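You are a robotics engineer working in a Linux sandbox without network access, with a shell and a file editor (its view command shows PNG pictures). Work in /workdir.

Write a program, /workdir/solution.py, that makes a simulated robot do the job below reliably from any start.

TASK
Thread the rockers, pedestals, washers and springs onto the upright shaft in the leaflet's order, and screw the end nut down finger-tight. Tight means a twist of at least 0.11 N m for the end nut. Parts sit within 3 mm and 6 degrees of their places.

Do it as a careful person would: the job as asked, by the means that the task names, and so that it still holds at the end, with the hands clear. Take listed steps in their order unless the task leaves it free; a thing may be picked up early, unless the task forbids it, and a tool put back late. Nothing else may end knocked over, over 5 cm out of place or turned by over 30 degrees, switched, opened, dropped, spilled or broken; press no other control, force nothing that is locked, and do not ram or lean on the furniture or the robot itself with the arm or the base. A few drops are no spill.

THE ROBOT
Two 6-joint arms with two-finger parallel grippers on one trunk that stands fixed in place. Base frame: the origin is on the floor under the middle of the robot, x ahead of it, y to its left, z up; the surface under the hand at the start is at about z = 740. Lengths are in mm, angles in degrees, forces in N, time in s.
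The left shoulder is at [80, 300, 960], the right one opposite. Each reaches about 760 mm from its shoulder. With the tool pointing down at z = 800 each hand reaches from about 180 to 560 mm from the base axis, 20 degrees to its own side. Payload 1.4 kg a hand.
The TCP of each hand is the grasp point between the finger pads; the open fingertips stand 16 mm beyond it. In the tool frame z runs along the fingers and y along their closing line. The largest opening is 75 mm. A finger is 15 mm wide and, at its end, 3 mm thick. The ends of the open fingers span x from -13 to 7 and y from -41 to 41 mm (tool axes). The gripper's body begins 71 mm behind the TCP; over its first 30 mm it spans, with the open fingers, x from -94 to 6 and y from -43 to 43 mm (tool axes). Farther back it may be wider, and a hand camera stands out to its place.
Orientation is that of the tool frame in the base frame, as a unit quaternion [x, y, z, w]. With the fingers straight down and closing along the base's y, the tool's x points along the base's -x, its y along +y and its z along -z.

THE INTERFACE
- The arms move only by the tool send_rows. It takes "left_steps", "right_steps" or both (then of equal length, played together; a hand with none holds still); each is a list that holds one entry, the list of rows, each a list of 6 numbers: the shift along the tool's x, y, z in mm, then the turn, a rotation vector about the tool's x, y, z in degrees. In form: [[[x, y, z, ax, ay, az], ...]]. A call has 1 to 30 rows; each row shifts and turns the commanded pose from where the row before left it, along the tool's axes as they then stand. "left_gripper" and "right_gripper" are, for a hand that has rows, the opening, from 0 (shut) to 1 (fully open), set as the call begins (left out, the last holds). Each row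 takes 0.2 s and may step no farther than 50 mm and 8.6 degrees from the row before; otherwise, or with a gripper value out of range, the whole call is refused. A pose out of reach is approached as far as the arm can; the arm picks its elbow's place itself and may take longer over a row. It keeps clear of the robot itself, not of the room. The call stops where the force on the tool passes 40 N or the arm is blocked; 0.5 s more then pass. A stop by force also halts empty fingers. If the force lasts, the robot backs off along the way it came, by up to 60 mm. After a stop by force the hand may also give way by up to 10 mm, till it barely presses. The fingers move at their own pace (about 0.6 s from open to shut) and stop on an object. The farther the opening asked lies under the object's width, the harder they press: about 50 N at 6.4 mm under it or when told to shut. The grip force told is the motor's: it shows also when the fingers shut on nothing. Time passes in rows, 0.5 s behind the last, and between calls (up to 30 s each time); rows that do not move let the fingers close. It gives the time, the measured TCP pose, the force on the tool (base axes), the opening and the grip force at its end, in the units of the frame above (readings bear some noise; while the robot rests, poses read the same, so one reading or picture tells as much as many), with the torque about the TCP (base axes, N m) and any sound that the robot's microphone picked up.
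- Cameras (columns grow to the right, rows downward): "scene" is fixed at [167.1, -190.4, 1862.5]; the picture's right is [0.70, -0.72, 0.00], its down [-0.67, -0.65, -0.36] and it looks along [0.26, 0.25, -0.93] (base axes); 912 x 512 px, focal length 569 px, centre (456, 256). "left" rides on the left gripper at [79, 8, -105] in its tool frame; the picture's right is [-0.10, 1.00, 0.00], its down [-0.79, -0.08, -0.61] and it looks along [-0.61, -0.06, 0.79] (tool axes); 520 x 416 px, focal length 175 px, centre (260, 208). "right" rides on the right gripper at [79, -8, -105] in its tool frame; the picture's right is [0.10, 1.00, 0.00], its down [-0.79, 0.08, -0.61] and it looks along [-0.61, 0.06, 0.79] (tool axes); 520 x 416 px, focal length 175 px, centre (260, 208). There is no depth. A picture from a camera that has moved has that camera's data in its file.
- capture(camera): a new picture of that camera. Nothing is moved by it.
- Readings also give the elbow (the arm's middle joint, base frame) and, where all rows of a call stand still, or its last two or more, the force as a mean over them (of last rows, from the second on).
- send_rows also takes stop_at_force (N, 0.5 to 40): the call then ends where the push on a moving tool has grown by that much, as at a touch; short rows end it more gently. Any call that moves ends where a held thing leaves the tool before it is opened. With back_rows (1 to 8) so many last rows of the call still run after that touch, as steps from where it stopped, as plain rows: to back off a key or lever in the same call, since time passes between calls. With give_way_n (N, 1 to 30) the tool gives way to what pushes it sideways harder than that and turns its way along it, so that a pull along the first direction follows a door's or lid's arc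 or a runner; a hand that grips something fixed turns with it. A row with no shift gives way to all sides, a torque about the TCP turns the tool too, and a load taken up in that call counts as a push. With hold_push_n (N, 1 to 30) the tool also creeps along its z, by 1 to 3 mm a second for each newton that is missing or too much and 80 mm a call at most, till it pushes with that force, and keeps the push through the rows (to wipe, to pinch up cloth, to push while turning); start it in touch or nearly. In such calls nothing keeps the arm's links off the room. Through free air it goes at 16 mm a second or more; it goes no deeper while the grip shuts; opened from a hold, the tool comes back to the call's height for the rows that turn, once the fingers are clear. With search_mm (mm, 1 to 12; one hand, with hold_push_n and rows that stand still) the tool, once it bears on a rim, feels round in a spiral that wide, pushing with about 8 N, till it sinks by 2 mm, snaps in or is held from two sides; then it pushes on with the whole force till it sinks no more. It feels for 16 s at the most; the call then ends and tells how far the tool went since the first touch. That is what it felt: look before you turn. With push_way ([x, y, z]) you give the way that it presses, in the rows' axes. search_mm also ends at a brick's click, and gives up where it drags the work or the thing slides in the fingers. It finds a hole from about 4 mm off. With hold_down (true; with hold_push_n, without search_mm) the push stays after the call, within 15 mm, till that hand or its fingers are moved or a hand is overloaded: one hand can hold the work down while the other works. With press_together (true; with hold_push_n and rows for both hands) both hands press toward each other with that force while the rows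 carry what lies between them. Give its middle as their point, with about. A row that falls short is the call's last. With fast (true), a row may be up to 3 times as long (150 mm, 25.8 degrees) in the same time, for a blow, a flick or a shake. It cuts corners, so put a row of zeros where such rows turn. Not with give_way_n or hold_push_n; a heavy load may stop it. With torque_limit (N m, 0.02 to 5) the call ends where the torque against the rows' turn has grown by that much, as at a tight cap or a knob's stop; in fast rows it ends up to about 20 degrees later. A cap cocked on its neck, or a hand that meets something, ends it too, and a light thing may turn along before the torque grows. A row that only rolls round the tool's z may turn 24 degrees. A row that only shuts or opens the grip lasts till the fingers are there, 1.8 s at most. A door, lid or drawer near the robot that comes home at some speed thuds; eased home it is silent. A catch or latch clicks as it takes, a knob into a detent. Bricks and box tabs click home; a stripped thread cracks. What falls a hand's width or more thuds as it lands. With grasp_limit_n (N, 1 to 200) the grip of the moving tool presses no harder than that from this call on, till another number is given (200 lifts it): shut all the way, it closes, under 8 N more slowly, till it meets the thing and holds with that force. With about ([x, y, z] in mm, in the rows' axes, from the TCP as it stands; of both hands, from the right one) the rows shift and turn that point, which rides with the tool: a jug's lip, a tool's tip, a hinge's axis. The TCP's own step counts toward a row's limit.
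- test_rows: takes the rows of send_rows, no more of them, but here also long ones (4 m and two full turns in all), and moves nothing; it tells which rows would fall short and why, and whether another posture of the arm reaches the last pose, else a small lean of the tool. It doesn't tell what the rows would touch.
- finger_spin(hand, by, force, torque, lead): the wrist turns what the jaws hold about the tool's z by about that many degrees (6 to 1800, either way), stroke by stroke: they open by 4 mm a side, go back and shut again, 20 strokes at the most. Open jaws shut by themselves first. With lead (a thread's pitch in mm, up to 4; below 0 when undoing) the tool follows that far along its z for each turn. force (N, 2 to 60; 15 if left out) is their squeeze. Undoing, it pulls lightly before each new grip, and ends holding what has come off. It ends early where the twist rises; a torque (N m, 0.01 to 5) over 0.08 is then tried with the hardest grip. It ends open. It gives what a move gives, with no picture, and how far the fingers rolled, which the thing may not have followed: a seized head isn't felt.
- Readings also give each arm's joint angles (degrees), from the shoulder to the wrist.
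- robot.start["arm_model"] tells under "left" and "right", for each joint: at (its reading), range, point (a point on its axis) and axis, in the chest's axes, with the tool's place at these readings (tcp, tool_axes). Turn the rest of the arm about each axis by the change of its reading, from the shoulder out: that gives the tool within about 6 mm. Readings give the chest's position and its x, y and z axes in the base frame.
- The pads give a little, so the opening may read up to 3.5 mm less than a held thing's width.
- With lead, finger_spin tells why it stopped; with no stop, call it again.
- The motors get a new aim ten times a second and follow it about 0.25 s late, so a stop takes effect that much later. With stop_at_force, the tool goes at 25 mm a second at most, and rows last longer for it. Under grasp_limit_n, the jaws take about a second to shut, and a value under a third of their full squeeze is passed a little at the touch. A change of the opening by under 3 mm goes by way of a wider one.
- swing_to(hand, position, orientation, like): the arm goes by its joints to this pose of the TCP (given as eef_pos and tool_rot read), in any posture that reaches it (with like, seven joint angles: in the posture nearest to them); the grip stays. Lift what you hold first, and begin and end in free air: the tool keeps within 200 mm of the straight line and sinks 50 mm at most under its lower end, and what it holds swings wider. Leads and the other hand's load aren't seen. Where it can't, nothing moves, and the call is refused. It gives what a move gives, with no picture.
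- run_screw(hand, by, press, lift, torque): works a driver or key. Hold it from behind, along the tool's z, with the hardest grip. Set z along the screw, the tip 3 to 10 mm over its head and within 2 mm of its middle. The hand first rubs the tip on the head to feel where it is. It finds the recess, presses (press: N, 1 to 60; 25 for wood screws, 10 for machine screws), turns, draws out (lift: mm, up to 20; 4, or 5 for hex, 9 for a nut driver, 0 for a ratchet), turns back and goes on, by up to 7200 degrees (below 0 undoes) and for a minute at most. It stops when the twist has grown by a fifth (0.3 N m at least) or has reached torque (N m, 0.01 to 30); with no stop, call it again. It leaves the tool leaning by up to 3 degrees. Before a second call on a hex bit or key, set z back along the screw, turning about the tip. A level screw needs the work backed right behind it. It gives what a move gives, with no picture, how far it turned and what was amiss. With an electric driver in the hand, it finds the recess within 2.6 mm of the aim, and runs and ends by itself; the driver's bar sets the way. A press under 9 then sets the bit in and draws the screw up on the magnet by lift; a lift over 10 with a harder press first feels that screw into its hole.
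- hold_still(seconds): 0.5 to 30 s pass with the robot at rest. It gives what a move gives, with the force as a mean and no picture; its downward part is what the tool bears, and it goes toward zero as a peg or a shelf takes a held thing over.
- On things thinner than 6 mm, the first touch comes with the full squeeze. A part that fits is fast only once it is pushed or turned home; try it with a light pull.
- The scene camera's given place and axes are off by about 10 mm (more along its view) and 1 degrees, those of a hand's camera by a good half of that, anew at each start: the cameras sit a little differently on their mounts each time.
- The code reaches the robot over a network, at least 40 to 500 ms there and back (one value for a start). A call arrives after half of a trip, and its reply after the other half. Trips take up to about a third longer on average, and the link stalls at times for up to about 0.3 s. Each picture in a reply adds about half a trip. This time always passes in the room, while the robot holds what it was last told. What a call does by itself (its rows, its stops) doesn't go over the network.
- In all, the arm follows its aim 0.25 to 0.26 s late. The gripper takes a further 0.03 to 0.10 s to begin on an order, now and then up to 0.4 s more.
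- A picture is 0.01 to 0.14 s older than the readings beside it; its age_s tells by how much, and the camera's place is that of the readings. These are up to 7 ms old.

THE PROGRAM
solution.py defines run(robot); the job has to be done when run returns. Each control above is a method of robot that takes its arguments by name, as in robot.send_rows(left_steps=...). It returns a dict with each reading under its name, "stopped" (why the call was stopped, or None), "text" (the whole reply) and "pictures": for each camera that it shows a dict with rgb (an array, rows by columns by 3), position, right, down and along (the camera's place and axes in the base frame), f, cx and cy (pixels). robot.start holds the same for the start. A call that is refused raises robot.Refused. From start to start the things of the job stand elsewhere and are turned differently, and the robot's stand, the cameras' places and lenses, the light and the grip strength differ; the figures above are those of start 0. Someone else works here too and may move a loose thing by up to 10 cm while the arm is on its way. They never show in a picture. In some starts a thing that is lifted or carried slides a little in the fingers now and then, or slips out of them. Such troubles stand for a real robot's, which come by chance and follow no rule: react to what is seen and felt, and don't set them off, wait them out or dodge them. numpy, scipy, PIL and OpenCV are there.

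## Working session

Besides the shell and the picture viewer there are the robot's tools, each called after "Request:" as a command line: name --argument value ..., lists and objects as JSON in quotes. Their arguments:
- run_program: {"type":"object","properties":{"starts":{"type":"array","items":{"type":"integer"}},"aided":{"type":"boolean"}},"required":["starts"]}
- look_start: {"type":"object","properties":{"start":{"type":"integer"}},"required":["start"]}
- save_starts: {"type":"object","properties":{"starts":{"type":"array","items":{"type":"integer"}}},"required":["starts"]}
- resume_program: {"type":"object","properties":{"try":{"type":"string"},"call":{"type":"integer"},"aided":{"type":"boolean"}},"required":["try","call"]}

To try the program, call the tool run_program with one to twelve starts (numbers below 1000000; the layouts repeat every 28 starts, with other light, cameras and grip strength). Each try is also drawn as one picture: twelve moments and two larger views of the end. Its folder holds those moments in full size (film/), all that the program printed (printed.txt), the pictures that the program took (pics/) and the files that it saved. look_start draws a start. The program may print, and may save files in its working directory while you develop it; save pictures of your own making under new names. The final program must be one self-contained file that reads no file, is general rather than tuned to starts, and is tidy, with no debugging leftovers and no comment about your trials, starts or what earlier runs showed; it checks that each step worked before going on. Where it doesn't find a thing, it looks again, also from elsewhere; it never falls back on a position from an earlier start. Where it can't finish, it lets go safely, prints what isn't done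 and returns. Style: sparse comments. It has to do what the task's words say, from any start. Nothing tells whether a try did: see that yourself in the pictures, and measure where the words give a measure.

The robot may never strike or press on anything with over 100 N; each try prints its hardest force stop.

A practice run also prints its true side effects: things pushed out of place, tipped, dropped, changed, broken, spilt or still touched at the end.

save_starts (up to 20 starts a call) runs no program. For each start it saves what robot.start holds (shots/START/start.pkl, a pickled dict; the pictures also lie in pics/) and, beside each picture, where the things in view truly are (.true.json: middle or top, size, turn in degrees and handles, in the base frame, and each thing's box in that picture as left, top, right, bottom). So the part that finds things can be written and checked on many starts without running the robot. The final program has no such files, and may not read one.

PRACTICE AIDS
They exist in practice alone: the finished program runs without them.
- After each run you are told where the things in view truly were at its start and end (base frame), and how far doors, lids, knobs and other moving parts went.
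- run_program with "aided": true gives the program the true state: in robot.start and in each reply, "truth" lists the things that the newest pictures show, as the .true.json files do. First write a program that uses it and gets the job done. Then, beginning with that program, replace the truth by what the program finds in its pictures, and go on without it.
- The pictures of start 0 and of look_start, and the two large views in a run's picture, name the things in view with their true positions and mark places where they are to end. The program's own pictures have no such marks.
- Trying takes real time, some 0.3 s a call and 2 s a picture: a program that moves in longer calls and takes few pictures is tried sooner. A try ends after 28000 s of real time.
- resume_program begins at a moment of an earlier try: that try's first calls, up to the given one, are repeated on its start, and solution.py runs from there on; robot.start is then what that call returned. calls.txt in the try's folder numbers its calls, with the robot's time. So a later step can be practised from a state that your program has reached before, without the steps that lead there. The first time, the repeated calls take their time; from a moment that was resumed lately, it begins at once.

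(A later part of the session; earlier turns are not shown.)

```bash
cd /workdir; wc -l src/*.py; cat build.sh; cat src/a_geometry.py src/b_shapes.py src/c_view.py
```

```text
  161 src/a_geometry.py
  136 src/b_shapes.py
  253 src/c_view.py
  194 src/d_arm.py
  175 src/e_bench.py
  278 src/f_survey.py
  254 src/g_plan.py
  158 src/h_handle.py
   86 src/i_nut.py
  318 src/j_job.py
    4 src/z_run.py
 2017 total
#!/bin/bash
# ./build.sh [dev [experiment.py]]
cd /workdir; cat src/*.py > solution.py
if [ -n "$2" ]; then cat "$2" >> solution.py; fi
if [ "$1" = dev ]; then cat dev/wrap.py >> solution.py; fi
python3 -m py_compile solution.py && wc -l solution.py
"""Stacks the rocker shaft and screws its end nut down. Lengths in mm, angles in degrees."""
from contextlib import suppress
from copy import copy
from dataclasses import dataclass, field, replace
from itertools import product

import cv2
import numpy as np
from scipy.sparse.csgraph import dijkstra
from scipy.spatial import ConvexHull
from scipy.spatial.transform import Rotation

TABLE = 740.0
UP = np.array([0.0, 0.0, 1.0])


class Trouble(Exception):
    """A step did not work; the caller may look again and retry."""


# ---------------------------------------------------------------- geometry

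def norm(v):
    return np.linalg.norm(v, axis=-1)


def unit(v):
    return v / np.maximum(norm(v), 1e-9)[..., None]


def wrap(angle, period=360.0):
    return (angle + period / 2) % period - period / 2


def rotation(vector):
    return Rotation.from_rotvec(vector, degrees=True).as_matrix()


def turn_of(R):
    return Rotation.from_matrix(R).as_rotvec(degrees=True)


def about(axis, angle):
    """Rotation matrices about one axis, for any array of angles."""
    a = np.radians(angle)[..., None, None]
    K = np.cross(np.eye(3), axis)
    return np.eye(3) + np.sin(a) * K + (1 - np.cos(a)) * (K @ K)


def angle_about(axis, a, b):
    return np.degrees(np.arctan2(np.cross(a, b) @ axis, (a * b).sum(-1) - (a @ axis) * (b @ axis)))


def apply(R, v):
    return (R @ np.asarray(v, float)[..., None])[..., 0]


def yawed(angle):
    return about(UP, angle)


def yaw_of(R):
    return np.degrees(np.arctan2(R[..., 1, 0], R[..., 0, 0]))


def forward(heading):
    return yawed(heading)[..., 0]


def tool(heading, tilt):
    """Fingers leaning forward from straight down by tilt, with their closing line level."""
    return yawed(heading) @ about([0, -1, 0], tilt) @ np.diag([-1.0, 1.0, -1.0])


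def heading_of(R):
    return np.degrees(np.arctan2(-R[..., 0, 1], R[..., 1, 1]))


def tilt_of(R):
    return np.degrees(np.arctan2(-R[..., 2, 0], -R[..., 2, 2]))


def grid(*axes):
    return [a.ravel().astype(float) for a in np.meshgrid(*axes, indexing="ij")]


def circle(radius, n=32):
    return radius * forward(np.arange(n) * 360 / n)[:, :2]


def box(x0, x1, y0, y1):
    return np.array([[x0, y0], [x1, y0], [x1, y1], [x0, y1]], float)


def level(outline, z):
    return np.c_[outline, np.full(len(outline), float(z))]


def prism(outline, z0, z1):
    return np.vstack([level(outline, z0), level(outline, z1)])


def rod(x, z, radius, y0, y1, n=12):
    return prism(circle(radius, n) + [x, z], y0, y1)[:, [0, 2, 1]]


class Chain:
    """Forward and inverse kinematics of one arm, for arrays of poses."""
    JOINTS = [0, 1, 3, 4, 5, 6]

    def __init__(self, model, chest):
        self.at, self.range, point, axis = (
            np.array(model[key], float)[self.JOINTS] for key in ("at", "range", "point", "axis"))
        self.point, self.axis = point + chest, unit(axis)
        self.tcp = np.array(model["tcp"]) + chest
        self.R = Rotation.from_matrix(np.array(model["tool_axes"]).T).as_matrix()
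        self.wrist = self.point[5] + self.axis[5] * ((self.point[4] - self.point[5]) @ self.axis[5])

    def frames(self, q):
        """TCP, tool axes, and each joint's point and axis."""
        R, t = np.broadcast_to(np.eye(3), q.shape[:-1] + (3, 3)), np.zeros(3)
        points, axes = [], []
        for i in range(6):
            points.append(R @ self.point[i] + t)
            axes.append(R @ self.axis[i])
            R = R @ about(self.axis[i], q[..., i] - self.at[i])
            t = points[-1] - R @ self.point[i]
        return R @ self.tcp + t, R @ self.R, np.stack(points, -2), np.stack(axes, -2)

    def pose(self, q):
        return self.frames(q)[:2]

    def solve(self, p, R):
        """Joint angles, elbow up; a pose out of reach gives a straight elbow."""
        P, A, n = self.point, self.axis, self.axis[1]
        R = R @ self.R.T
        wrist = p + R @ (self.wrist - self.tcp) - P[0]
        d1 = angle_about(A[0], self.wrist - P[0], wrist)
        back = about(A[0], -d1)
        R, wrist = back @ R, apply(back, wrist) + P[0]
        along = R @ A[5]
        d5 = (np.degrees(np.arcsin(np.clip(along @ n, -1, 1)) - np.arcsin(A[5] @ n))
              * np.sign(np.cross(A[4], A[5]) @ n))
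        bent = about(A[4], d5)
        pitch = angle_about(n, bent @ A[5], along)
        pitched = about(n, pitch)
        d6 = angle_about(A[5], A[4], apply(np.swapaxes(pitched @ bent, -1, -2), R @ A[4]))
        goal = wrist - pitched @ (self.wrist - P[3]) - P[1]
        upper, fore = P[2] - P[1], P[3] - P[2]
        cosine = (norm(goal) ** 2 - upper @ upper - fore @ fore) / (2 * norm(upper) * norm(fore))
        d3 = np.degrees(np.arccos(np.clip(cosine, -1, 1))) - angle_about(n, upper, fore)
        d2 = angle_about(n, upper + about(n, d3) @ fore, goal)
        return self.at + np.stack(np.broadcast_arrays(d1, d2, d3, wrap(pitch - d2 - d3), d5, d6), -1)

    def margin(self, q):
        """Degrees to the nearest joint limit, or the millimetres of reach that the elbow has left."""
        upper, fore = np.diff(self.point[1:4], axis=0)
        bend = np.radians(q[..., 2] - self.at[2] + angle_about(self.axis[1], upper, fore))
        reach = (norm(upper) + norm(fore)) * (1 - np.cos(bend / 2))
        low, high = self.range[:, 0] + [0, 0, 0, 0, 4, 0], self.range[:, 1] - [0, 0, 10, 0, 4, 0]
        return np.minimum(np.minimum(q - low, high - q).min(-1), reach - 0.1)


# ---------------------------------------------------------------- shapes

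ANY, STEEL, GREEN, WARM, COPPER, BRASS = range(1, 7)


class Shape:
    """Convex pieces, each of one material, with flat marks on them and creases to follow."""

    def __init__(self, name, pieces, marks=(), creases=(), period=360, faint=()):
        self.name, self.materials = name, [material for material, _ in pieces]
        self.pieces = [np.asarray(points, float) for _, points in pieces]
        self.marks, self.period, self.faint = marks, period, faint
        self.points = np.vstack(self.pieces)
        self.middle = (self.points.min(0) + self.points.max(0)) / 2
        self.radius = norm(self.points - self.middle).max()
        self.height = self.points[:, 2].max()
        planes = [np.unique(ConvexHull(p).equations.round(5), axis=0) for p in self.pieces]
        self.planes = np.vstack(planes)
        self.first = np.cumsum([0] + [len(p) for p in planes[:-1]])
        self.starts = np.vstack([np.zeros((0, 3)), *creases])
        self.ends = np.vstack([np.zeros((0, 3))] + [np.roll(c, -1, 0) for c in creases])

    def hides(self, eye, points, grow=0.0):
        """Which points lie behind or inside the shape, all in its own frame."""
        rays = points - eye
        normal, offset = self.planes[:, :3], self.planes[:, 3] - grow
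        slope = rays @ normal.T
        slope[np.abs(slope) < 1e-9] = 1e-9
        along = -(normal @ eye + offset) / slope
        enter = np.maximum.reduceat(np.where(slope < 0, along, -np.inf), self.first, 1)
        leave = np.minimum.reduceat(np.where(slope > 0, along, np.inf), self.first, 1)
        return ((enter < leave) & (enter < 1 - 0.4 / norm(rays)[:, None]) & (leave > 0)).any(1)

    def distance(self, points):
        return np.maximum.reduceat(points @ self.planes[:, :3].T + self.planes[:, 3], self.first, 1).min(1)

    def edges(self, view, R, t, gap=2.0):
        """Points on the visible outlines and creases, with their normals in the picture."""
        starts, ends = [self.starts], [self.ends]
        for k, piece in enumerate(self.pieces):
            pixels, depth = view.project(piece @ R.T + t)
            if k not in self.faint and depth.min() > 15:
                hull = cv2.convexHull(pixels.astype(np.float32), returnPoints=False).ravel()
                starts.append(piece[hull])
                ends.append(piece[np.roll(hull, -1)])
        a, b = np.vstack(starts), np.vstack(ends)
        (ua, za), (ub, zb) = view.project(a @ R.T + t), view.project(b @ R.T + t)
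        size = np.where(np.minimum(za, zb) > 15, np.minimum(norm(ub - ua), 600), 0)
        steps = np.arange(gap / 2, size.sum(), gap)
        i = np.minimum(np.searchsorted(np.cumsum(size), steps), len(size) - 1)
        points = b[i] - ((np.cumsum(size)[i] - steps) / size[i])[:, None] * (b - a)[i]
        normals = unit((ub - ua)[i])[:, ::-1] * [1, -1]
        seen = ~self.hides(R.T @ (view.eye - t), points, -0.15)
        return points[seen], normals[seen]

    def paint(self, view, R, t, corner, size):
        """The materials as the view would show them, in a window of the picture."""
        image = np.zeros((size[1], size[0]), np.uint8)
        eye = R.T @ (view.eye - t)
        layers = [(norm(p.mean(0) - eye), m, p) for m, p in zip(self.materials, self.pieces)]
        layers.sort(key=lambda layer: (layer[1] == ANY, -layer[0]))
        layers += [(0, m, p) for m, p, side in self.marks if side * (eye[2] - p[0, 2]) > 0]
        for _, material, points in layers:
            pixels, depth = view.project(points @ R.T + t)
            if depth.min() > 5:
                pixels = np.clip(pixels - corner - 0.5, -2000, 2000)
                pixels += 0.4 * unit(pixels.mean(0) - pixels)
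                hull = cv2.convexHull((pixels * 16).astype(np.int32))
                cv2.fillConvexPoly(image, hull, material, shift=4)
        return image


def faces(outline, height):
    return [level(outline, 0), level(outline, height)]


def bore(material, radius, height):
    return [(material, face, side) for face, side in zip(faces(circle(radius), height), (-1, 1))]


def make_rocker():
    pieces = [prism(circle(15), 0, 18),
              prism([[12, 8], [43, 3], [47, -1], [38, -4], [12, -8.5]], 3, 15),
              prism([[37.5, -4], [47, -1], [46.5, -7.5], [42, -9.3], [38.5, -8.3]], 3, 15),
              prism([[-12, 7.5], [-25, 6], [-25, -6], [-12, -7.5]], 3.5, 14.5),
              rod(-28, 9, 6, -6, 7), rod(-28, 9, 6.6, 7, 12, 6), rod(-28, 9, 3.6, -14.5, 19)]
    return Shape("rocker", [(STEEL, p) for p in pieces], bore(ANY, 12.5, 18) + bore(WARM, 9.5, 18),
                 faces(circle(15), 18) + faces(circle(11), 18))


def make_pedestal(name):
    arch = circle(16)[:17]
    pieces = [(STEEL, prism(np.vstack([arch, [[-16, -20], [16, -20]]]), 0, 22)),
              (STEEL, prism(box(-27, 27, -31, -20), 0, 22))]
    if name == "oil pedestal":
        pieces += [(BRASS, rod(0, 11, 7.8, 16, 25, 6)), (BRASS, rod(0, 11, 4.3, 25, 36))]
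    foot = [[-16, -20], [-27, -20], [-27, -31], [27, -31], [27, -20], [16, -20]]
    return Shape(name, pieces, bore(ANY, 10.8, 22), faces(np.vstack([arch, foot]), 22) + faces(circle(10.8), 22))


def make_fixture():
    corner = [[47, 57], [-47, 57], [-47, -57], [47, -57]]
    plate = np.vstack([circle(8, 16)[np.arange(4 * k, 4 * k + 5) % 16] + corner[k] for k in range(4)])
    shaft = np.vstack([prism(circle(9.5), 36, 270), level(circle(7.5), 272)])
    pieces = [(STEEL, prism(plate, 0, 10)), (STEEL, prism(circle(23), 10, 22)), (STEEL, prism(circle(19), 22, 33)),
              (STEEL, prism(circle(15.5), 33, 36)), (ANY, shaft), (ANY, prism(circle(5.9), 272, 288))]
    return Shape("fixture", pieces, creases=[level(plate, 10)], period=180, faint=(2, 3))


def make_rack():
    board = box(-22, 22, -126, 126)
    pegs = [prism(circle(12.25) + peg[:2], 6.5, 16) for peg in PEGS]
    return Shape("rack", [(WARM, p) for p in [prism(board, 0, 6.5)] + pegs], creases=[level(board, 6.5)],
                 period=180, faint=range(1, 6))


def make_hand(width):
    """The fingers and the body behind them, in the tool's frame."""
    finger = np.array([[5, 0, 14], [-5, 0, 14], [8, 0, 7], [-10, 0, 7], [5, 3, 14], [-5, 3, 14], [8, 5, 6],
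                       [-59, 0, -65], [13, 0, -65], [13, 29, -65], [-59, 29, -65]]) + [0, width / 2, 0]
    body = prism(box(-94, 12, -50, 50), -130, -64)
    return Shape("hand", [(STEEL, finger), (STEEL, finger * [1, -1, 1]), (STEEL, body)], faint=(2,))


PEGS = np.array([[0, 52 * k, 16] for k in range(-2, 3)], float)
HEX = circle(11, 6)
SHAPES = {shape.name: shape for shape in (
    make_rocker(), make_pedestal("pedestal"), make_pedestal("oil pedestal"),
    Shape("spring", [(GREEN, prism(circle(13), 0, 24.6))], bore(ANY, 9, 24.6), period=0),
    Shape("washer", [(COPPER, prism(circle(16), 0, 2))], bore(ANY, 10.5, 2), faces(circle(10), 2), period=0),
    Shape("nut", [(BRASS, prism(circle(13), 0, 2)), (BRASS, prism(HEX, 2, 15))], bore(ANY, 5.5, 15),
          [level(HEX, 15)] + faces(circle(5.6), 15), period=60),
    make_fixture(), make_rack())}
COLLAR, SHOULDER, TIP = TABLE + 36, TABLE + 272, TABLE + 288


# ---------------------------------------------------------------- pictures

def ramp(value, low, high):
    return np.clip((value - low) / (high - low), 0, 1)


def blur(image, sigma):
    return cv2.GaussianBlur(image, (0, 0), sigma)


@dataclass(eq=False)
class Sighting:
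    """A shape's pose in one view, with the picture's edges that bear it out."""
    view: "View"
    shape: Shape
    R: np.ndarray
    t: np.ndarray
    points: np.ndarray = None
    normals: np.ndarray = None
    pixels: np.ndarray = None
    weights: np.ndarray = None
    support: float = 0.0

    @property
    def name(self):
        return self.shape.name


class View:
    """One picture of a hand's camera; its arm sets the pose."""

    def __init__(self, picture, arm, joints):
        self.arm, self.joints, self.slack = arm, joints, np.zeros(6)
        self.eye = self.R = self.tool = self.motion = self.table = self.rates = None
        self.f, self.centre = picture["f"], np.array([picture["cx"], picture["cy"]])
        self.rgb = np.asarray(picture["rgb"], np.uint8)
        self.size = np.array(self.rgb.shape[1::-1])
        self.blind = np.zeros(self.rgb.shape[:2], bool)
        red, green, blue = cv2.split(blur(self.rgb.astype(np.float32), 0.6))
        self.contrast = np.dstack([(red + green + blue) / 3, 2 * blur(red - blue, 0.6),
                                   3 * blur(green - (red + blue) / 2, 0.6)])

    def project(self, points):
        d = (points - self.eye) @ self.R
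        return self.centre + self.f * d[..., :2] / np.maximum(d[..., 2:], 1e-3), d[..., 2]

    def on_plane(self, pixels, z):
        rays = np.concatenate([(pixels - self.centre) / self.f, np.ones_like(pixels[..., :1])], -1) @ self.R.T
        return self.eye + rays * ((z - self.eye[2]) / np.minimum(rays[..., 2], -1e-3))[..., None]

    def sample(self, image, pixels):
        at = np.clip(pixels - 0.5, -5, 2000).astype(np.float32)
        return cv2.remap(image, at[..., 0], at[..., 1], cv2.INTER_LINEAR, borderMode=cv2.BORDER_REPLICATE)

    def shows(self, points):
        pixels, depth = self.project(points)
        inside = ((pixels > 3) & (pixels < self.size - 3)).all(-1) & (depth > 20)
        index = np.where(inside[..., None], pixels, 0).astype(int)
        return inside & ~self.blind[index[..., 1], index[..., 0]]

    def mask(self, shape, R, t, margin):
        cover = shape.paint(self, R, t, np.zeros(2), self.size)
        return cv2.dilate(cover, np.ones((2 * margin + 1,) * 2, np.uint8)) > 0

    def read_colours(self):
        """Rates each pixel for each material, by its colour against the table's."""
        red, green, blue = cv2.split(np.log(blur(self.rgb.astype(np.float32), 0.7) + 8))
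        tint = np.dstack([red - blue, green - (red + blue) / 2])
        spots = self.on_plane(np.dstack(np.meshgrid(*map(np.arange, self.size))) + 0.5, TABLE)
        near = (np.abs(spots[..., :2] - [500, 0]) < [260, 520]).all(-1) & ~self.blind
        candidates = tint[near if near.sum() > 500 else ~self.blind]
        warmer = candidates[candidates[:, 0] > np.percentile(candidates[:, 0], 85) - 0.17]
        tint -= np.median(warmer, 0)
        plain = ((np.abs(tint) < [0.13, 0.05]).all(-1) & ~self.blind).astype(np.float32)
        small = cv2.resize(np.dstack([tint[..., 0] * plain, plain]), None, fx=0.25, fy=0.25,
                           interpolation=cv2.INTER_AREA)
        drift = cv2.resize(blur(small, 5), tuple(self.size))
        a, b = tint[..., 0] - drift[..., 0] / (drift[..., 1] + 0.05), tint[..., 1]
        yellow = ramp(b / np.maximum(a, 0.05), 0.25, 0.32)
        rates = {STEEL: ramp(-a, 0.07, 0.17) * ramp(b, 0.15, 0.08),
                 GREEN: ramp(b - 0.5 * np.maximum(a, 0), 0.03, 0.13),
                 WARM: ramp(a, 0.06, 0.16),
                 COPPER: ramp(a, 0.25, 0.4) * (1 - yellow),
                 BRASS: ramp(a, 0.1, 0.25) * yellow}
        self.table = (1 - np.max(list(rates.values()), 0)) * ~self.blind
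        self.rates = {material: (2 * rate - 1) * ~self.blind for material, rate in rates.items()}

    def window(self, shape, R, t, pad):
        pixels, depth = self.project(shape.points @ R.T + t)
        low = np.clip(pixels.min(0) - pad, 0, self.size).astype(int)
        high = np.clip(pixels.max(0) + pad + 1, 0, self.size).astype(int)
        if depth.min() < 10 or (high - low).min() <= 2 * pad:
            return None
        return low, high - low, np.s_[low[1]:high[1], low[0]:high[0]]

    def judge(self, shape, R, t):
        """Agreement of colours: as a sum, as a mean, the table's share around, and the share in sight."""
        window = self.window(shape, R, t, 5)
        if window is None:
            return 0.0, -1.0, 0.0, 0.0
        corner, size, cut = window
        image, seen = shape.paint(self, R, t, corner, size), ~self.blind[cut]
        total = sum(self.rates[m][cut][image == m].sum() for m in self.rates)
        near, far = (cv2.dilate(image, np.ones((n, n), np.uint8)) > 0 for n in (5, 9))
        around = self.table[cut][far & ~near].sum() / max((far & ~near & seen).sum(), 1)
        body = np.vstack([p for m, p in zip(shape.materials, shape.pieces) if m != ANY])
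        return total, total / max(((image > ANY) & seen).sum(), 1), around, self.shows(body @ R.T + t).mean()

    def slide(self, shape, R, t, reach):
        """Best agreement of colours as the shape slides over the picture, and the shift in pixels."""
        window = self.window(shape, R, t, 1)
        if window is None:
            return -np.inf, np.zeros(2)
        corner, size, _ = window
        image = shape.paint(self, R, t, corner, size)
        low, high = np.maximum(corner - reach, 0), np.minimum(corner + size + reach, self.size)
        score = sum(cv2.matchTemplate(self.rates[m][low[1]:high[1], low[0]:high[0]],
                                      (image == m).astype(np.float32), cv2.TM_CCORR)
                    for m in self.rates if m in shape.materials or any(m == mark[0] for mark in shape.marks))
        _, best, _, at = cv2.minMaxLoc(score)
        return best, low + at - corner

    def brightness(self, points):
        return np.log(np.median(self.sample(self.contrast, self.project(points)[0][None])[0, :, 0]) + 8)

    def gradient(self, points, normals):
        """How far a point's image moves along its normal as the point moves."""
        pixels, depth = self.project(points)
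        return (np.c_[self.f * normals, -((pixels - self.centre) * normals).sum(1)] / depth[:, None]) @ self.R.T

    def slopes(self, pixels, normals, reach):
        """Steps of half a pixel along each normal, and the relative contrast at them."""
        span = np.ceil(reach + 2)
        steps = np.arange(-span, span + 0.01, 0.5)
        profile = self.sample(self.contrast, pixels[:, None] + steps[:, None] * normals[:, None])
        return steps[2:-2], norm(profile[:, 3:-1] - profile[:, 1:-3]) / (profile[..., :1].mean(1) + 14)

    def match(self, pixels, normals, reach):
        """Distance to the likeliest edge along each normal, and how distinct that edge is."""
        steps, slope = self.slopes(pixels, normals, reach)
        before, peak, after = slope[:, :-2], slope[:, 1:-1], slope[:, 2:]
        at = steps[1:-1] + np.clip(0.25 * (after - before) / np.maximum(2 * peak - before - after, 1e-6), -0.3, 0.3)
        distinct = np.where((peak >= before) & (peak > after), peak ** 2 / (peak ** 2 + 0.06 ** 2), 0)
        best = np.arange(len(pixels)), (distinct * np.sqrt(peak) * np.exp(-1.5 * (at / reach) ** 2)).argmax(1)
        return at[best], distinct[best]

    def vote(self, pixels, normals, J):
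        """The move, within twice the leeway, that lays the most points on edges."""
        _, sizes, ways = np.linalg.svd(J / np.sqrt(len(J)), full_matrices=False)
        counts = np.minimum(np.ceil(3.5 * sizes[:3]), [12, 12, 5]).astype(int)
        moves = np.column_stack(grid(*(np.linspace(-2, 2, 2 * n + 1) for n in counts))) @ ways[:3]
        offsets = np.clip(moves @ J.T, -20, 20)
        steps, slope = self.slopes(pixels, normals, np.abs(offsets).max())
        peak = slope / np.maximum(cv2.dilate(slope, np.ones((1, 5), np.uint8)), 1e-6)
        strength = peak ** 3 * slope ** 2 / (slope ** 2 + 0.08 ** 2)
        votes = strength[np.arange(len(J)), np.round(2 * (offsets - steps[0])).astype(int)].mean(1)
        return moves[(votes - 0.01 * norm(moves) ** 2).argmax()]

    def track(self, shape, R, t, spread, screens=(), axes=np.eye(3), reaches=(2.5, 2.0, 1.5)):
        """Moves a shape onto the picture's edges. spread: leeway in mm and degrees along the given axes."""
        seen = Sighting(self, shape, R, t)
        basis = np.kron(np.eye(2), axes) * spread
        move = np.zeros(6)
        for reach in (None, *reaches):
            points, normals = shape.edges(self, seen.R, seen.t, 2.0 if reach else 3.0)
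            placed = points @ seen.R.T + seen.t
            free = self.shows(placed)
            for screen, Rs, ts in screens:
                free &= ~screen.hides(Rs.T @ (self.eye - ts), (placed - ts) @ Rs, 1.0)
            if free.sum() < 8:
                return Sighting(self, shape, R, t)
            points, normals, placed = points[free], normals[free], placed[free]
            pixels = self.project(placed)[0]
            J = self.gradient(placed, normals)
            J = np.c_[J, np.radians(np.cross(placed - seen.t, J))] @ basis
            if reach is None:
                move += self.vote(pixels, normals, J)
            else:
                offset, distinct = self.match(pixels, normals, reach)
                # Rounded edges look a little smaller than they are.
                offset += 0.17 * np.sign(((pixels - self.project(seen.t + seen.R @ shape.middle)[0]) * normals).sum(1))
                step, trust = np.zeros(6), 4 * min(1, 30 / len(points))
                for _ in range(4):
                    weights = trust * distinct / (1 + ((offset - J @ step) / (0.35 * reach)) ** 2)
                    step = np.linalg.solve((J.T * weights) @ J + np.eye(6), (J.T * weights) @ offset - move)
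                move += step
                seen.points, seen.normals, seen.weights = points, normals, weights
                seen.pixels = pixels + offset[:, None] * normals
                seen.support = (distinct * (np.abs(offset - J @ step) < 1)).mean()
            seen.R, seen.t = rotation((basis @ move)[3:]) @ R, t + (basis @ move)[:3]
        return seen

    def seeds(self, materials, scale):
        """Places on the table where a patch of these materials of about this size stands out."""
        cell = max(3, scale / 4)
        x, y = np.meshgrid(np.arange(180, 860, cell), np.arange(-680, 680, cell))
        spots = np.dstack([x, y, np.full(x.shape, TABLE + 10)])
        sharp = self.shows(spots) & (norm(spots - self.eye) < min(2.6 * (self.eye[2] - TABLE), 300 + 22 * scale))
        rate = np.max([self.rates[m] for m in materials], 0)
        patch = np.maximum(self.sample(rate, self.project(spots)[0]), 0) * sharp
        peak = blur(patch, scale / cell) - blur(patch, 2.2 * scale / cell)
        found = (peak == cv2.dilate(peak, np.ones((7, 7), np.uint8))) & (peak > 0.13)
        table = blur(self.sample(self.table, self.project(spots)[0]) * sharp, 3 * scale / cell)
        return spots[found & (table > 0.15)]

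    def place(self, name, rest, spot, reach):
        """The best match of a shape, resting one way, near a spot on the table."""
        shape = SHAPES[name]
        period = shape.period if rest[2, 2] ** 2 > 0.9 else 360
        z = TABLE - (shape.points @ rest[2]).min()
        shift = int(reach * self.f / self.project(spot)[1]) + 2

        def attempt(yaw):
            R = yawed(yaw) @ rest
            t = np.r_[(spot - R @ shape.middle)[:2], z]
            score, moved = self.slide(shape, R, t, shift)
            return score, yaw, R, self.on_plane(self.project(t + 8 * UP)[0] + moved, z + 8) - 8 * UP

        step = min(20, 1000 / shape.radius)
        best = max((attempt(yaw) for yaw in np.arange(0, max(period, 1), step)), key=lambda a: a[0])
        for part in (2, 4) if period else ():
            best = max([best] + [attempt(best[1] + way * step / part) for way in (-1, 1)], key=lambda a: a[0])
        return best[0], best[2], best[3]

    def detect(self, wanted):
        """Everything in the picture that matches one of the wanted (shape, way of resting) pairs."""
        found, taken, seeds = [], np.zeros_like(self.blind), {}
        for name, rest in wanted:
            if SEEDS[name] not in seeds:
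                seeds[SEEDS[name]] = self.seeds(*SEEDS[name])
            for spot in seeds[SEEDS[name]]:
                score, R, t = self.place(name, rest, spot, 0.55 * min(SHAPES[name].radius, 130))
                if score > 8:
                    _, mean, around, share = self.judge(SHAPES[name], R, t)
                    if mean > 0.35 and around > 0.55 and share > 0.65:
                        found.append((score, name, R, t))
        sightings = []
        for _, name, R, t in sorted(found, key=lambda f: -f[0]):
            cover = self.mask(SHAPES[name], R, t, 0)
            if taken[cover].mean() < 0.35:
                leeway = 3 + SHAPES[name].radius / 20
                seen = self.track(SHAPES[name], R, t, [leeway, leeway, 1, 1, 1, 8])
                if seen.support > 0.3:
                    taken |= cover
                    sightings.append(seen)
        return sightings


SEEDS = {"fixture": ((STEEL,), 36), "rack": ((WARM,), 22), "rocker": ((STEEL, COPPER), 12),
         "pedestal": ((STEEL, COPPER), 12), "oil pedestal": ((STEEL, COPPER), 12),
         "spring": ((GREEN,), 9), "washer": ((COPPER,), 11), "nut": ((BRASS,), 8)}
```

```bash
cd /workdir; cat src/d_arm.py src/e_bench.py
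```

```text
# ---------------------------------------------------------------- arms

FINGER = np.array([[4, 2, 12.5, 2.5], [-4, 2, 12.5, 2.5], [4, 3, 4, 4], [-8, 3, 4, 4], [4, 5, -8, 6], [-15, 5, -8, 6],
                   [2, 8, -24, 9], [-23, 8, -24, 9], [-2, 12, -46, 14], [-34, 12, -46, 14]], float)
BODY = np.array([[-80, 29, -85, 15], [-80, -29, -85, 15], [-80, 0, -85, 15], [-8, 29, -85, 15], [-8, -29, -85, 15],
                 [-44, 0, -112, 48], [-44, 0, -150, 42], [35, 0, -125, 20], [72, 10, -118, 24], [72, -10, -118, 24]], float)
FULL_OPENING = 75.0
WAIST_PLAY = 0.13
SAG = np.array([0, 0.35, 0.1, 1.0, 1.0, 0]) / 300
MOST_BIAS = np.array([9, 9, 18, 4, 4, 4])


def axes_of(picture):
    return Rotation.from_matrix(np.c_[picture["right"], picture["down"], picture["along"]]).as_matrix()


class Arm:
    """One arm. Poses are true ones: the readings are corrected by the errors that the survey finds."""

    def __init__(self, robot, name):
        start = robot.start
        self.robot, self.name, self.side = robot, name, 1 if name == "left" else -1
        self.chain = Chain(start["arm_model"][name], np.array(start["chest position"]))
        self.error = np.zeros(16)
        self.offsets, self.base, self.camera_shift, self.camera_turn, self.softness = np.split(self.error, [6, 9, 12, 15])
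        self.waist = self.chain.at[0]
        self.take(start)
        p, R = self.aim = self.reading
        picture = start["pictures"][name]
        self.eye, self.lens = R.T @ (picture["position"] - p), R.T @ axes_of(picture)
        self.bias, self.astray = np.zeros(6), False

    def take(self, reply):
        self.width = reply[self.name + "_gripper_width"]
        self.read(np.array(reply[self.name + "_eef_pos"]), Rotation.from_quat(reply[self.name + "_tool_rot"]).as_matrix())

    def read(self, p, R):
        self.reading, self.motors = (p, R), self.chain.solve(p, R)
        self.waist = np.clip(self.waist, self.motors[0] - WAIST_PLAY, self.motors[0] + WAIST_PLAY)

    def sag(self, q):
        """How far the hand's weight usually bends each joint, beyond what it does at the start."""
        def levers(q):
            p, R, points, axes = self.chain.frames(q)
            return (np.cross(UP, (p + R @ [-30, 0, -110])[..., None, :] - points) * axes).sum(-1)
        return SAG * (levers(q) - levers(self.chain.at))

    def drift(self, q):
        return self.offsets + (1 + self.softness) * self.sag(q)

    @property
    def joints(self):
        return np.r_[self.waist, self.motors[1:]] + self.drift(self.motors)

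    @property
    def pose(self):
        return self.place(self.joints)

    def place(self, q):
        p, R = self.chain.pose(q)
        return p + self.base, R

    def solve(self, p, R):
        return self.chain.solve(p - self.base, R)

    def margin(self, q):
        return np.minimum(self.chain.margin(q), self.chain.margin(q - self.offsets))

    def spheres(self, q, width):
        """Centres and radii of spheres that cover the fingers, the hand, the wrist and the forearm."""
        p, R, points, _ = self.chain.frames(q)
        fingers = np.concatenate([FINGER, FINGER * [1, -1, 1, 1]])
        spread = np.sign(fingers[:, 1:2]) * [0, 0.5, 0] * np.asarray(width, float)[..., None, None]
        elbow, bend, motor = (points[..., i, :] for i in (2, 3, 4))
        wrist = p + R @ self.chain.R.T @ (self.chain.wrist - self.chain.tcp)
        links = [wrist, 1.5 * motor - 0.5 * wrist] + [bend + share * (elbow - bend) for share in (0, 0.25, 0.5)]
        hand = [p[..., None, :] + local @ np.swapaxes(R, -1, -2) for local in (fingers[:, :3] + spread, BODY[:, :3])]
        return (np.concatenate(hand + [np.stack(links, -2)], -2) + self.base,
                np.r_[fingers[:, 3], BODY[:, 3], 40, 42, 52, 45, 45])

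    def locate(self, view):
        """Sets the view's pose, and how that changes with this arm's errors."""
        p, R, points, axes = self.chain.frames(view.joints + self.drift(view.joints))
        eye = p + R @ (self.eye + self.camera_shift)
        view.eye = eye + self.base + view.slack[:3]
        view.R = rotation(view.slack[3:]) @ R @ rotation(self.camera_turn) @ self.lens
        view.tool = p + self.base, R
        by_joint = np.c_[np.radians(np.cross(axes, eye - points)), axes].T
        view.motion = np.c_[by_joint, np.eye(6, 3), np.kron(np.eye(2), R), by_joint @ self.sag(view.joints)]

    def look(self, picture=None):
        picture = picture or self.robot.capture(camera=self.name)["pictures"][self.name]
        R = axes_of(picture) @ self.lens.T
        self.read(picture["position"] - R @ self.eye, R)
        view = View(picture, self, np.r_[self.waist, self.motors[1:]])
        self.locate(view)
        view.blind = view.mask(make_hand(self.width), *view.tool[::-1], 4 if self.error.any() else 8)
        return view

    def send(self, poses, step, opening=None, **options):
        """Plays rows through poses as the arm reads them; returns why it stopped, if it did."""
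        rows = []
        for p, R in poses:
            p0, R0 = self.aim
            turn = turn_of(R0.T @ R)
            n = int(max(norm(p - p0) / step, norm(turn) / 8.4)) + 1
            rows += [np.r_[(R0 @ rotation(turn * k / n)).T @ (p - p0) / n, turn / n].tolist() for k in range(n)]
            self.aim = p, R
        if opening is not None:
            options[self.name + "_gripper"] = float(np.clip(opening / FULL_OPENING, 0, 1))
        for first in range(0, len(rows), 30):
            reply = self.robot.send_rows(**{self.name + "_steps": [rows[first:first + 30]]}, **options)
            self.take(reply)
            if reply["stopped"] or "out of reach" in reply["text"]:
                short = norm(self.aim[0] - self.reading[0]) > 25
                self.aim, self.bias, self.astray = self.reading, np.zeros(6), True
                return reply["stopped"] or ("it fell short" if short else None)
        return None

    def anchor(self):
        """Makes the commanded pose known again, which a stop or a row out of reach leaves in doubt."""
        self.take(self.robot.hold_still(seconds=0.5))
        p, R = self.aim = self.reading
        self.astray = False
        with suppress(self.robot.Refused):
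            self.take(self.robot.swing_to(hand=self.name, position=p.tolist(), like=np.insert(self.motors, 2, 0).tolist(),
                                          orientation=Rotation.from_matrix(R).as_quat().tolist()))

    def command(self, p, R):
        q = self.solve(p, R)
        p, R = self.chain.pose(q - self.drift(q))
        return p + self.bias[:3], rotation(self.bias[3:]) @ R

    def go(self, *poses, step=25.0, **options):
        """Straight moves through true poses."""
        stopped = self.send([self.command(p, R) for p, R in poses], step, **options)
        if stopped:
            raise Trouble(f"the {self.name} arm stopped: {stopped}")

    def sweep(self, path, step=36.0, **options):
        """A move through joint angles, from free air."""
        if self.astray:
            self.anchor()
        dense = np.vstack([np.linspace(a, b, 40) for a, b in zip(path, path[1:])])
        dense -= self.drift(dense)
        p, R = self.chain.pose(dense)
        turns = norm(turn_of(np.swapaxes(R[:-1], 1, 2) @ R[1:]))
        rows = np.r_[0, np.cumsum(np.maximum(norm(np.diff(p, axis=0)) / step, turns / 7.5)) + 1e-6]
        marks = np.r_[np.linspace(0, rows[-1], int(rows[-1]) + 2)[1:-1], max(rows[-1] - 0.25, 0), rows[-1]]
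        q = np.stack([np.interp(np.sort(marks), rows, column) for column in dense.T], -1)
        self.bias = np.zeros(6)
        stopped = self.send(zip(*self.chain.pose(q)), 49.0, **options)
        if stopped:
            raise Trouble(f"the {self.name} arm stopped: {stopped}")
        swings = dense[:, 0] - dense[-1, 0]
        for swing in swings[np.abs(swings) > 1][-1:]:
            self.waist = self.motors[0] + WAIST_PLAY * np.sign(swing)

    def miss(self, p, R):
        here, axes = self.pose
        return np.r_[p - here, turn_of(R @ axes.T)]

    def trim(self, p, R, axes=(1, 1, 1)):
        """Leads the command by what the soft joints fall short of this pose."""
        gain = np.r_[0.85 * np.array(axes), 0.6, 0.6, 0.6]
        self.bias = np.clip(self.bias + gain * self.miss(p, R), -MOST_BIAS, MOST_BIAS)

    def settle(self, p, R, within, tries=3):
        """Creeps up to a pose; an axis with an infinite tolerance is left alone."""
        for _ in range(tries):
            miss = self.miss(p, R)
            if (np.abs(miss[:3]) < within).all() and norm(miss[3:]) < 1.2:
                break
            self.trim(p, R, np.isfinite(within))
            self.go((p, R), step=5)

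    def lower(self, p, R, height=14.0):
        """Comes down to a pose, the last part slowly and with the joints' lag allowed for."""
        self.go((p + (height + 8) * UP, R), (p + height * UP, R), step=16)
        self.trim(p + height * UP, R)
        self.go((p, R), step=5)

    def grip(self, opening, force=None):
        options = {} if force is None else {"grasp_limit_n": force}
        self.send([self.aim], 1.0, opening, **options)
        return self.width

    def let_go(self, opening):
        """Eases the joints first, so that the hand doesn't spring aside as it opens."""
        self.bias = np.zeros(6)
        self.send([self.reading], 8.0)
        self.grip(opening, 200)


# ---------------------------------------------------------------- the bench

CELLS = np.dstack(np.meshgrid(np.arange(150.0, 960, 10), np.arange(-750.0, 760, 10), [TABLE], indexing="ij"))


@dataclass(eq=False)
class Thing:
    name: str
    R: np.ndarray
    t: np.ndarray
    sightings: list = field(default_factory=list)
    kind: str = ""

    @property
    def shape(self):
        return SHAPES[self.name]

    @property
    def middle(self):
        return self.t + self.R @ self.shape.middle


def at_cells(image, points):
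    index = np.round((points[..., :2] - CELLS[0, 0, :2]) / 10).astype(int)
    index = np.clip(index, 0, np.array(image.shape) - 1)
    return image[index[..., 0], index[..., 1]]


def distance_from(cells):
    return 10 * cv2.distanceTransform((~cells).astype(np.uint8), cv2.DIST_L2, 5) - 5


class Bench:
    """What is known to stand on the table, and how the arms get around it."""

    def __init__(self, robot):
        self.arms = [Arm(robot, "left"), Arm(robot, "right")]
        self.things, self.gone, self.stack, self.fixture = [], [], [], None
        self.bare = np.zeros(CELLS.shape[:2], bool)
        self.to_wall = self.to_edge = np.full(CELLS.shape[:2], 1e3)

    @property
    def top(self):
        return COLLAR + sum(part.shape.height for part in self.stack)

    def on_axis(self, z):
        return np.r_[self.fixture.t[:2], z]

    def assembly(self, without):
        """The fixture and the stack as one shape, about the shaft's foot."""
        foot = self.fixture.t
        return Shape("assembly", [(ANY, piece @ thing.R.T + thing.t - foot) for thing in [self.fixture] + self.stack
                                  if thing is not without for piece in thing.shape.pieces], faint=self.fixture.shape.faint)

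    def within_reach(self, spot):
        return min(norm((spot - arm.chain.point[0])[:2]) for arm in self.arms) < 780

    def forget(self, thing):
        self.things.remove(thing)
        self.gone.append(thing)

    def map_table(self, views):
        """Whatever lies beyond the table that has been seen counts as a wall that leans back like the leaflet."""
        for view in views:
            sharp = view.shows(CELLS) & (norm(CELLS - view.eye) < 3.2 * (view.eye[2] - TABLE))
            self.bare |= sharp & (view.sample(view.table, view.project(CELLS)[0]) > 0.7)
        table = self.bare.copy()
        for thing in self.things:
            table |= thing.shape.distance((CELLS.reshape(-1, 3) + UP - thing.t) @ thing.R).reshape(table.shape) < 25
        table = cv2.morphologyEx(table.astype(np.uint8), cv2.MORPH_OPEN, np.ones((3, 3), np.uint8))
        table = cv2.morphologyEx(table, cv2.MORPH_CLOSE, np.ones((9, 9), np.uint8))
        _, patches = cv2.connectedComponents(table, connectivity=4)
        table = patches == at_cells(patches, self.fixture.t)
        self.to_edge = distance_from(~table)
        self.to_wall = distance_from(~table & (CELLS[..., 0] > 600))

    def clearance(self, arm, q, width, skip=(), load=None, landing=False):
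        """The least gap between the arm and its surroundings, for each row of joint angles."""
        centres, radii = arm.spheres(q, width)
        if load is not None:
            p, R = arm.place(q)
            points = load.shape.points[::len(load.shape.points) // 24] @ load.R.T + load.t
            centres = np.concatenate([p[:, None] + points @ np.swapaxes(R, 1, 2), centres], 1)
            radii = np.r_[np.full(len(points), 2.0), radii]
        x, y, z = np.moveaxis(centres, -1, 0)
        low = landing & (radii < 7)
        gaps = np.min([z - TABLE + 60 * low, np.maximum(x - 170, z - 930), arm.side * y + 290, 630 - np.abs(y),
                       np.maximum(at_cells(self.to_wall, centres) + 0.3 * (z - TABLE), z - 1070)], 0)
        for thing in self.things + self.stack:
            if thing not in skip:
                near = norm(centres - thing.middle) < thing.shape.radius + 40 + radii
                near &= z - radii < (thing.shape.points @ thing.R[2]).max() + thing.t[2] + 40
                gaps[near] = np.minimum(gaps[near], thing.shape.distance((centres[near] - thing.t) @ thing.R))
        return np.minimum((gaps - radii).min(1), 40)

    def route(self, arm, goal, width, load=None, gap=16.0):
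        """Joint angles to pass on a clear way to the goal."""
        start = arm.joints
        ends = self.clearance(arm, np.array([start, goal]), width, load=load)
        near = []
        for p, R in map(arm.place, (start, goal)):
            steps = np.column_stack(grid([0, -70, -140], [0] if gap > 10 else [-45, 0, 45], [-60, 0, 60, 130]))
            near.append(arm.solve(p + steps @ yawed(heading_of(R)).T, R))
        x, y, z, heading = grid([330, 430], [0, 170, 320], [860, 1000], [-60, -10])
        far = arm.solve(np.c_[x, arm.side * y, z], tool(arm.side * heading, 35))
        nodes = np.vstack([start, goal, *near, far])
        free = (arm.margin(nodes) > 0) & (self.clearance(arm, nodes, width, load=load) > gap)
        nodes = nodes[np.r_[True, True, free[2:]]]
        places = arm.place(nodes)[0]
        length = norm(places[:, None] - places) + 2 * norm(nodes[:, None] - nodes) + 30
        checked = set()
        while True:
            cost, before = dijkstra(length, indices=1, return_predecessors=True)
            if not np.isfinite(cost[0]):
                if gap > 5:
                    return self.route(arm, goal, width, load, gap / 2)
                raise Trouble(f"no clear way for the {arm.name} arm")
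            way = [0]
            while way[-1] != 1:
                way.append(before[way[-1]])
            legs = [leg for leg in zip(way, way[1:]) if leg not in checked]
            if not legs:
                return nodes[way]
            for a, b in legs:
                q = np.linspace(nodes[a], nodes[b], int(length[a, b] / 20) + 2)
                eased = (ends + 0.15 * norm(arm.place(q)[0][:, None] - places[:2])).min(1) - 1.5
                checked.add((a, b))
                if (self.clearance(arm, q, width, load=load) < np.minimum(gap, eased)).any():
                    length[a, b] = length[b, a] = np.inf
                    break

    def travel(self, arm, p, R, opening=None, load=None, gap=16.0):
        """Takes one arm to a pose, with the other one out of its way."""
        for other in self.arms:
            if other is not arm:
                self.park(other)
        way = self.route(arm, arm.solve(p, R), max(arm.width, opening or 0), load, gap)
        arm.sweep(way, 36.0 if load is None else 28.0, opening=opening)

    def park(self, arm):
        p, R = parking(arm)
        if norm(arm.pose[0] - p) > 50:
            arm.sweep(self.route(arm, arm.solve(p, R), FULL_OPENING), opening=FULL_OPENING)

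    def look_at(self, spot, arms=None, height=210.0, gap=25.0):
        """A picture from a clear place that shows this spot of the table."""
        heading, tilt = grid(np.arange(-105, 106, 15), [0, 12, 24, 36])
        R = tool(heading, tilt)
        eye = np.r_[spot[:2], TABLE + height] - height * np.tan(np.radians(tilt + 16))[:, None] * forward(heading)
        choices = []
        for arm in arms or self.arms:
            p = eye - R @ arm.eye
            q = arm.solve(p, R)
            score = 0.5 * np.minimum(arm.margin(q), 25) - tilt - 0.04 * norm(p - arm.pose[0])
            usable = (arm.margin(q) > 4) & (self.clearance(arm, q, FULL_OPENING) > gap)
            choices += [(score[i], arm, p[i], R[i]) for i in np.flatnonzero(usable)]
        if not choices:
            return None
        _, arm, p, R = max(choices, key=lambda choice: choice[0])
        self.travel(arm, p, R, FULL_OPENING, gap=gap)
        return arm.look()

    def screens(self, view, thing, load=None):
        """The things that may hide a part of this one."""
        ray, (p, R) = unit(thing.middle - view.eye), view.tool
        held = [] if load is None else [(load.shape, R @ load.R, p + R @ load.t)]
        return held + [(other.shape, other.R, other.t) for other in self.things + self.stack if other is not thing
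                       and norm(np.cross(other.middle - view.eye, ray)) < other.shape.radius + thing.shape.radius
                       and (other.middle - thing.middle) @ ray < other.shape.radius + thing.shape.radius]


def parking(arm):
    return np.array([330.0, arm.side * 400, 930]), tool(arm.side * 20, 10)
```

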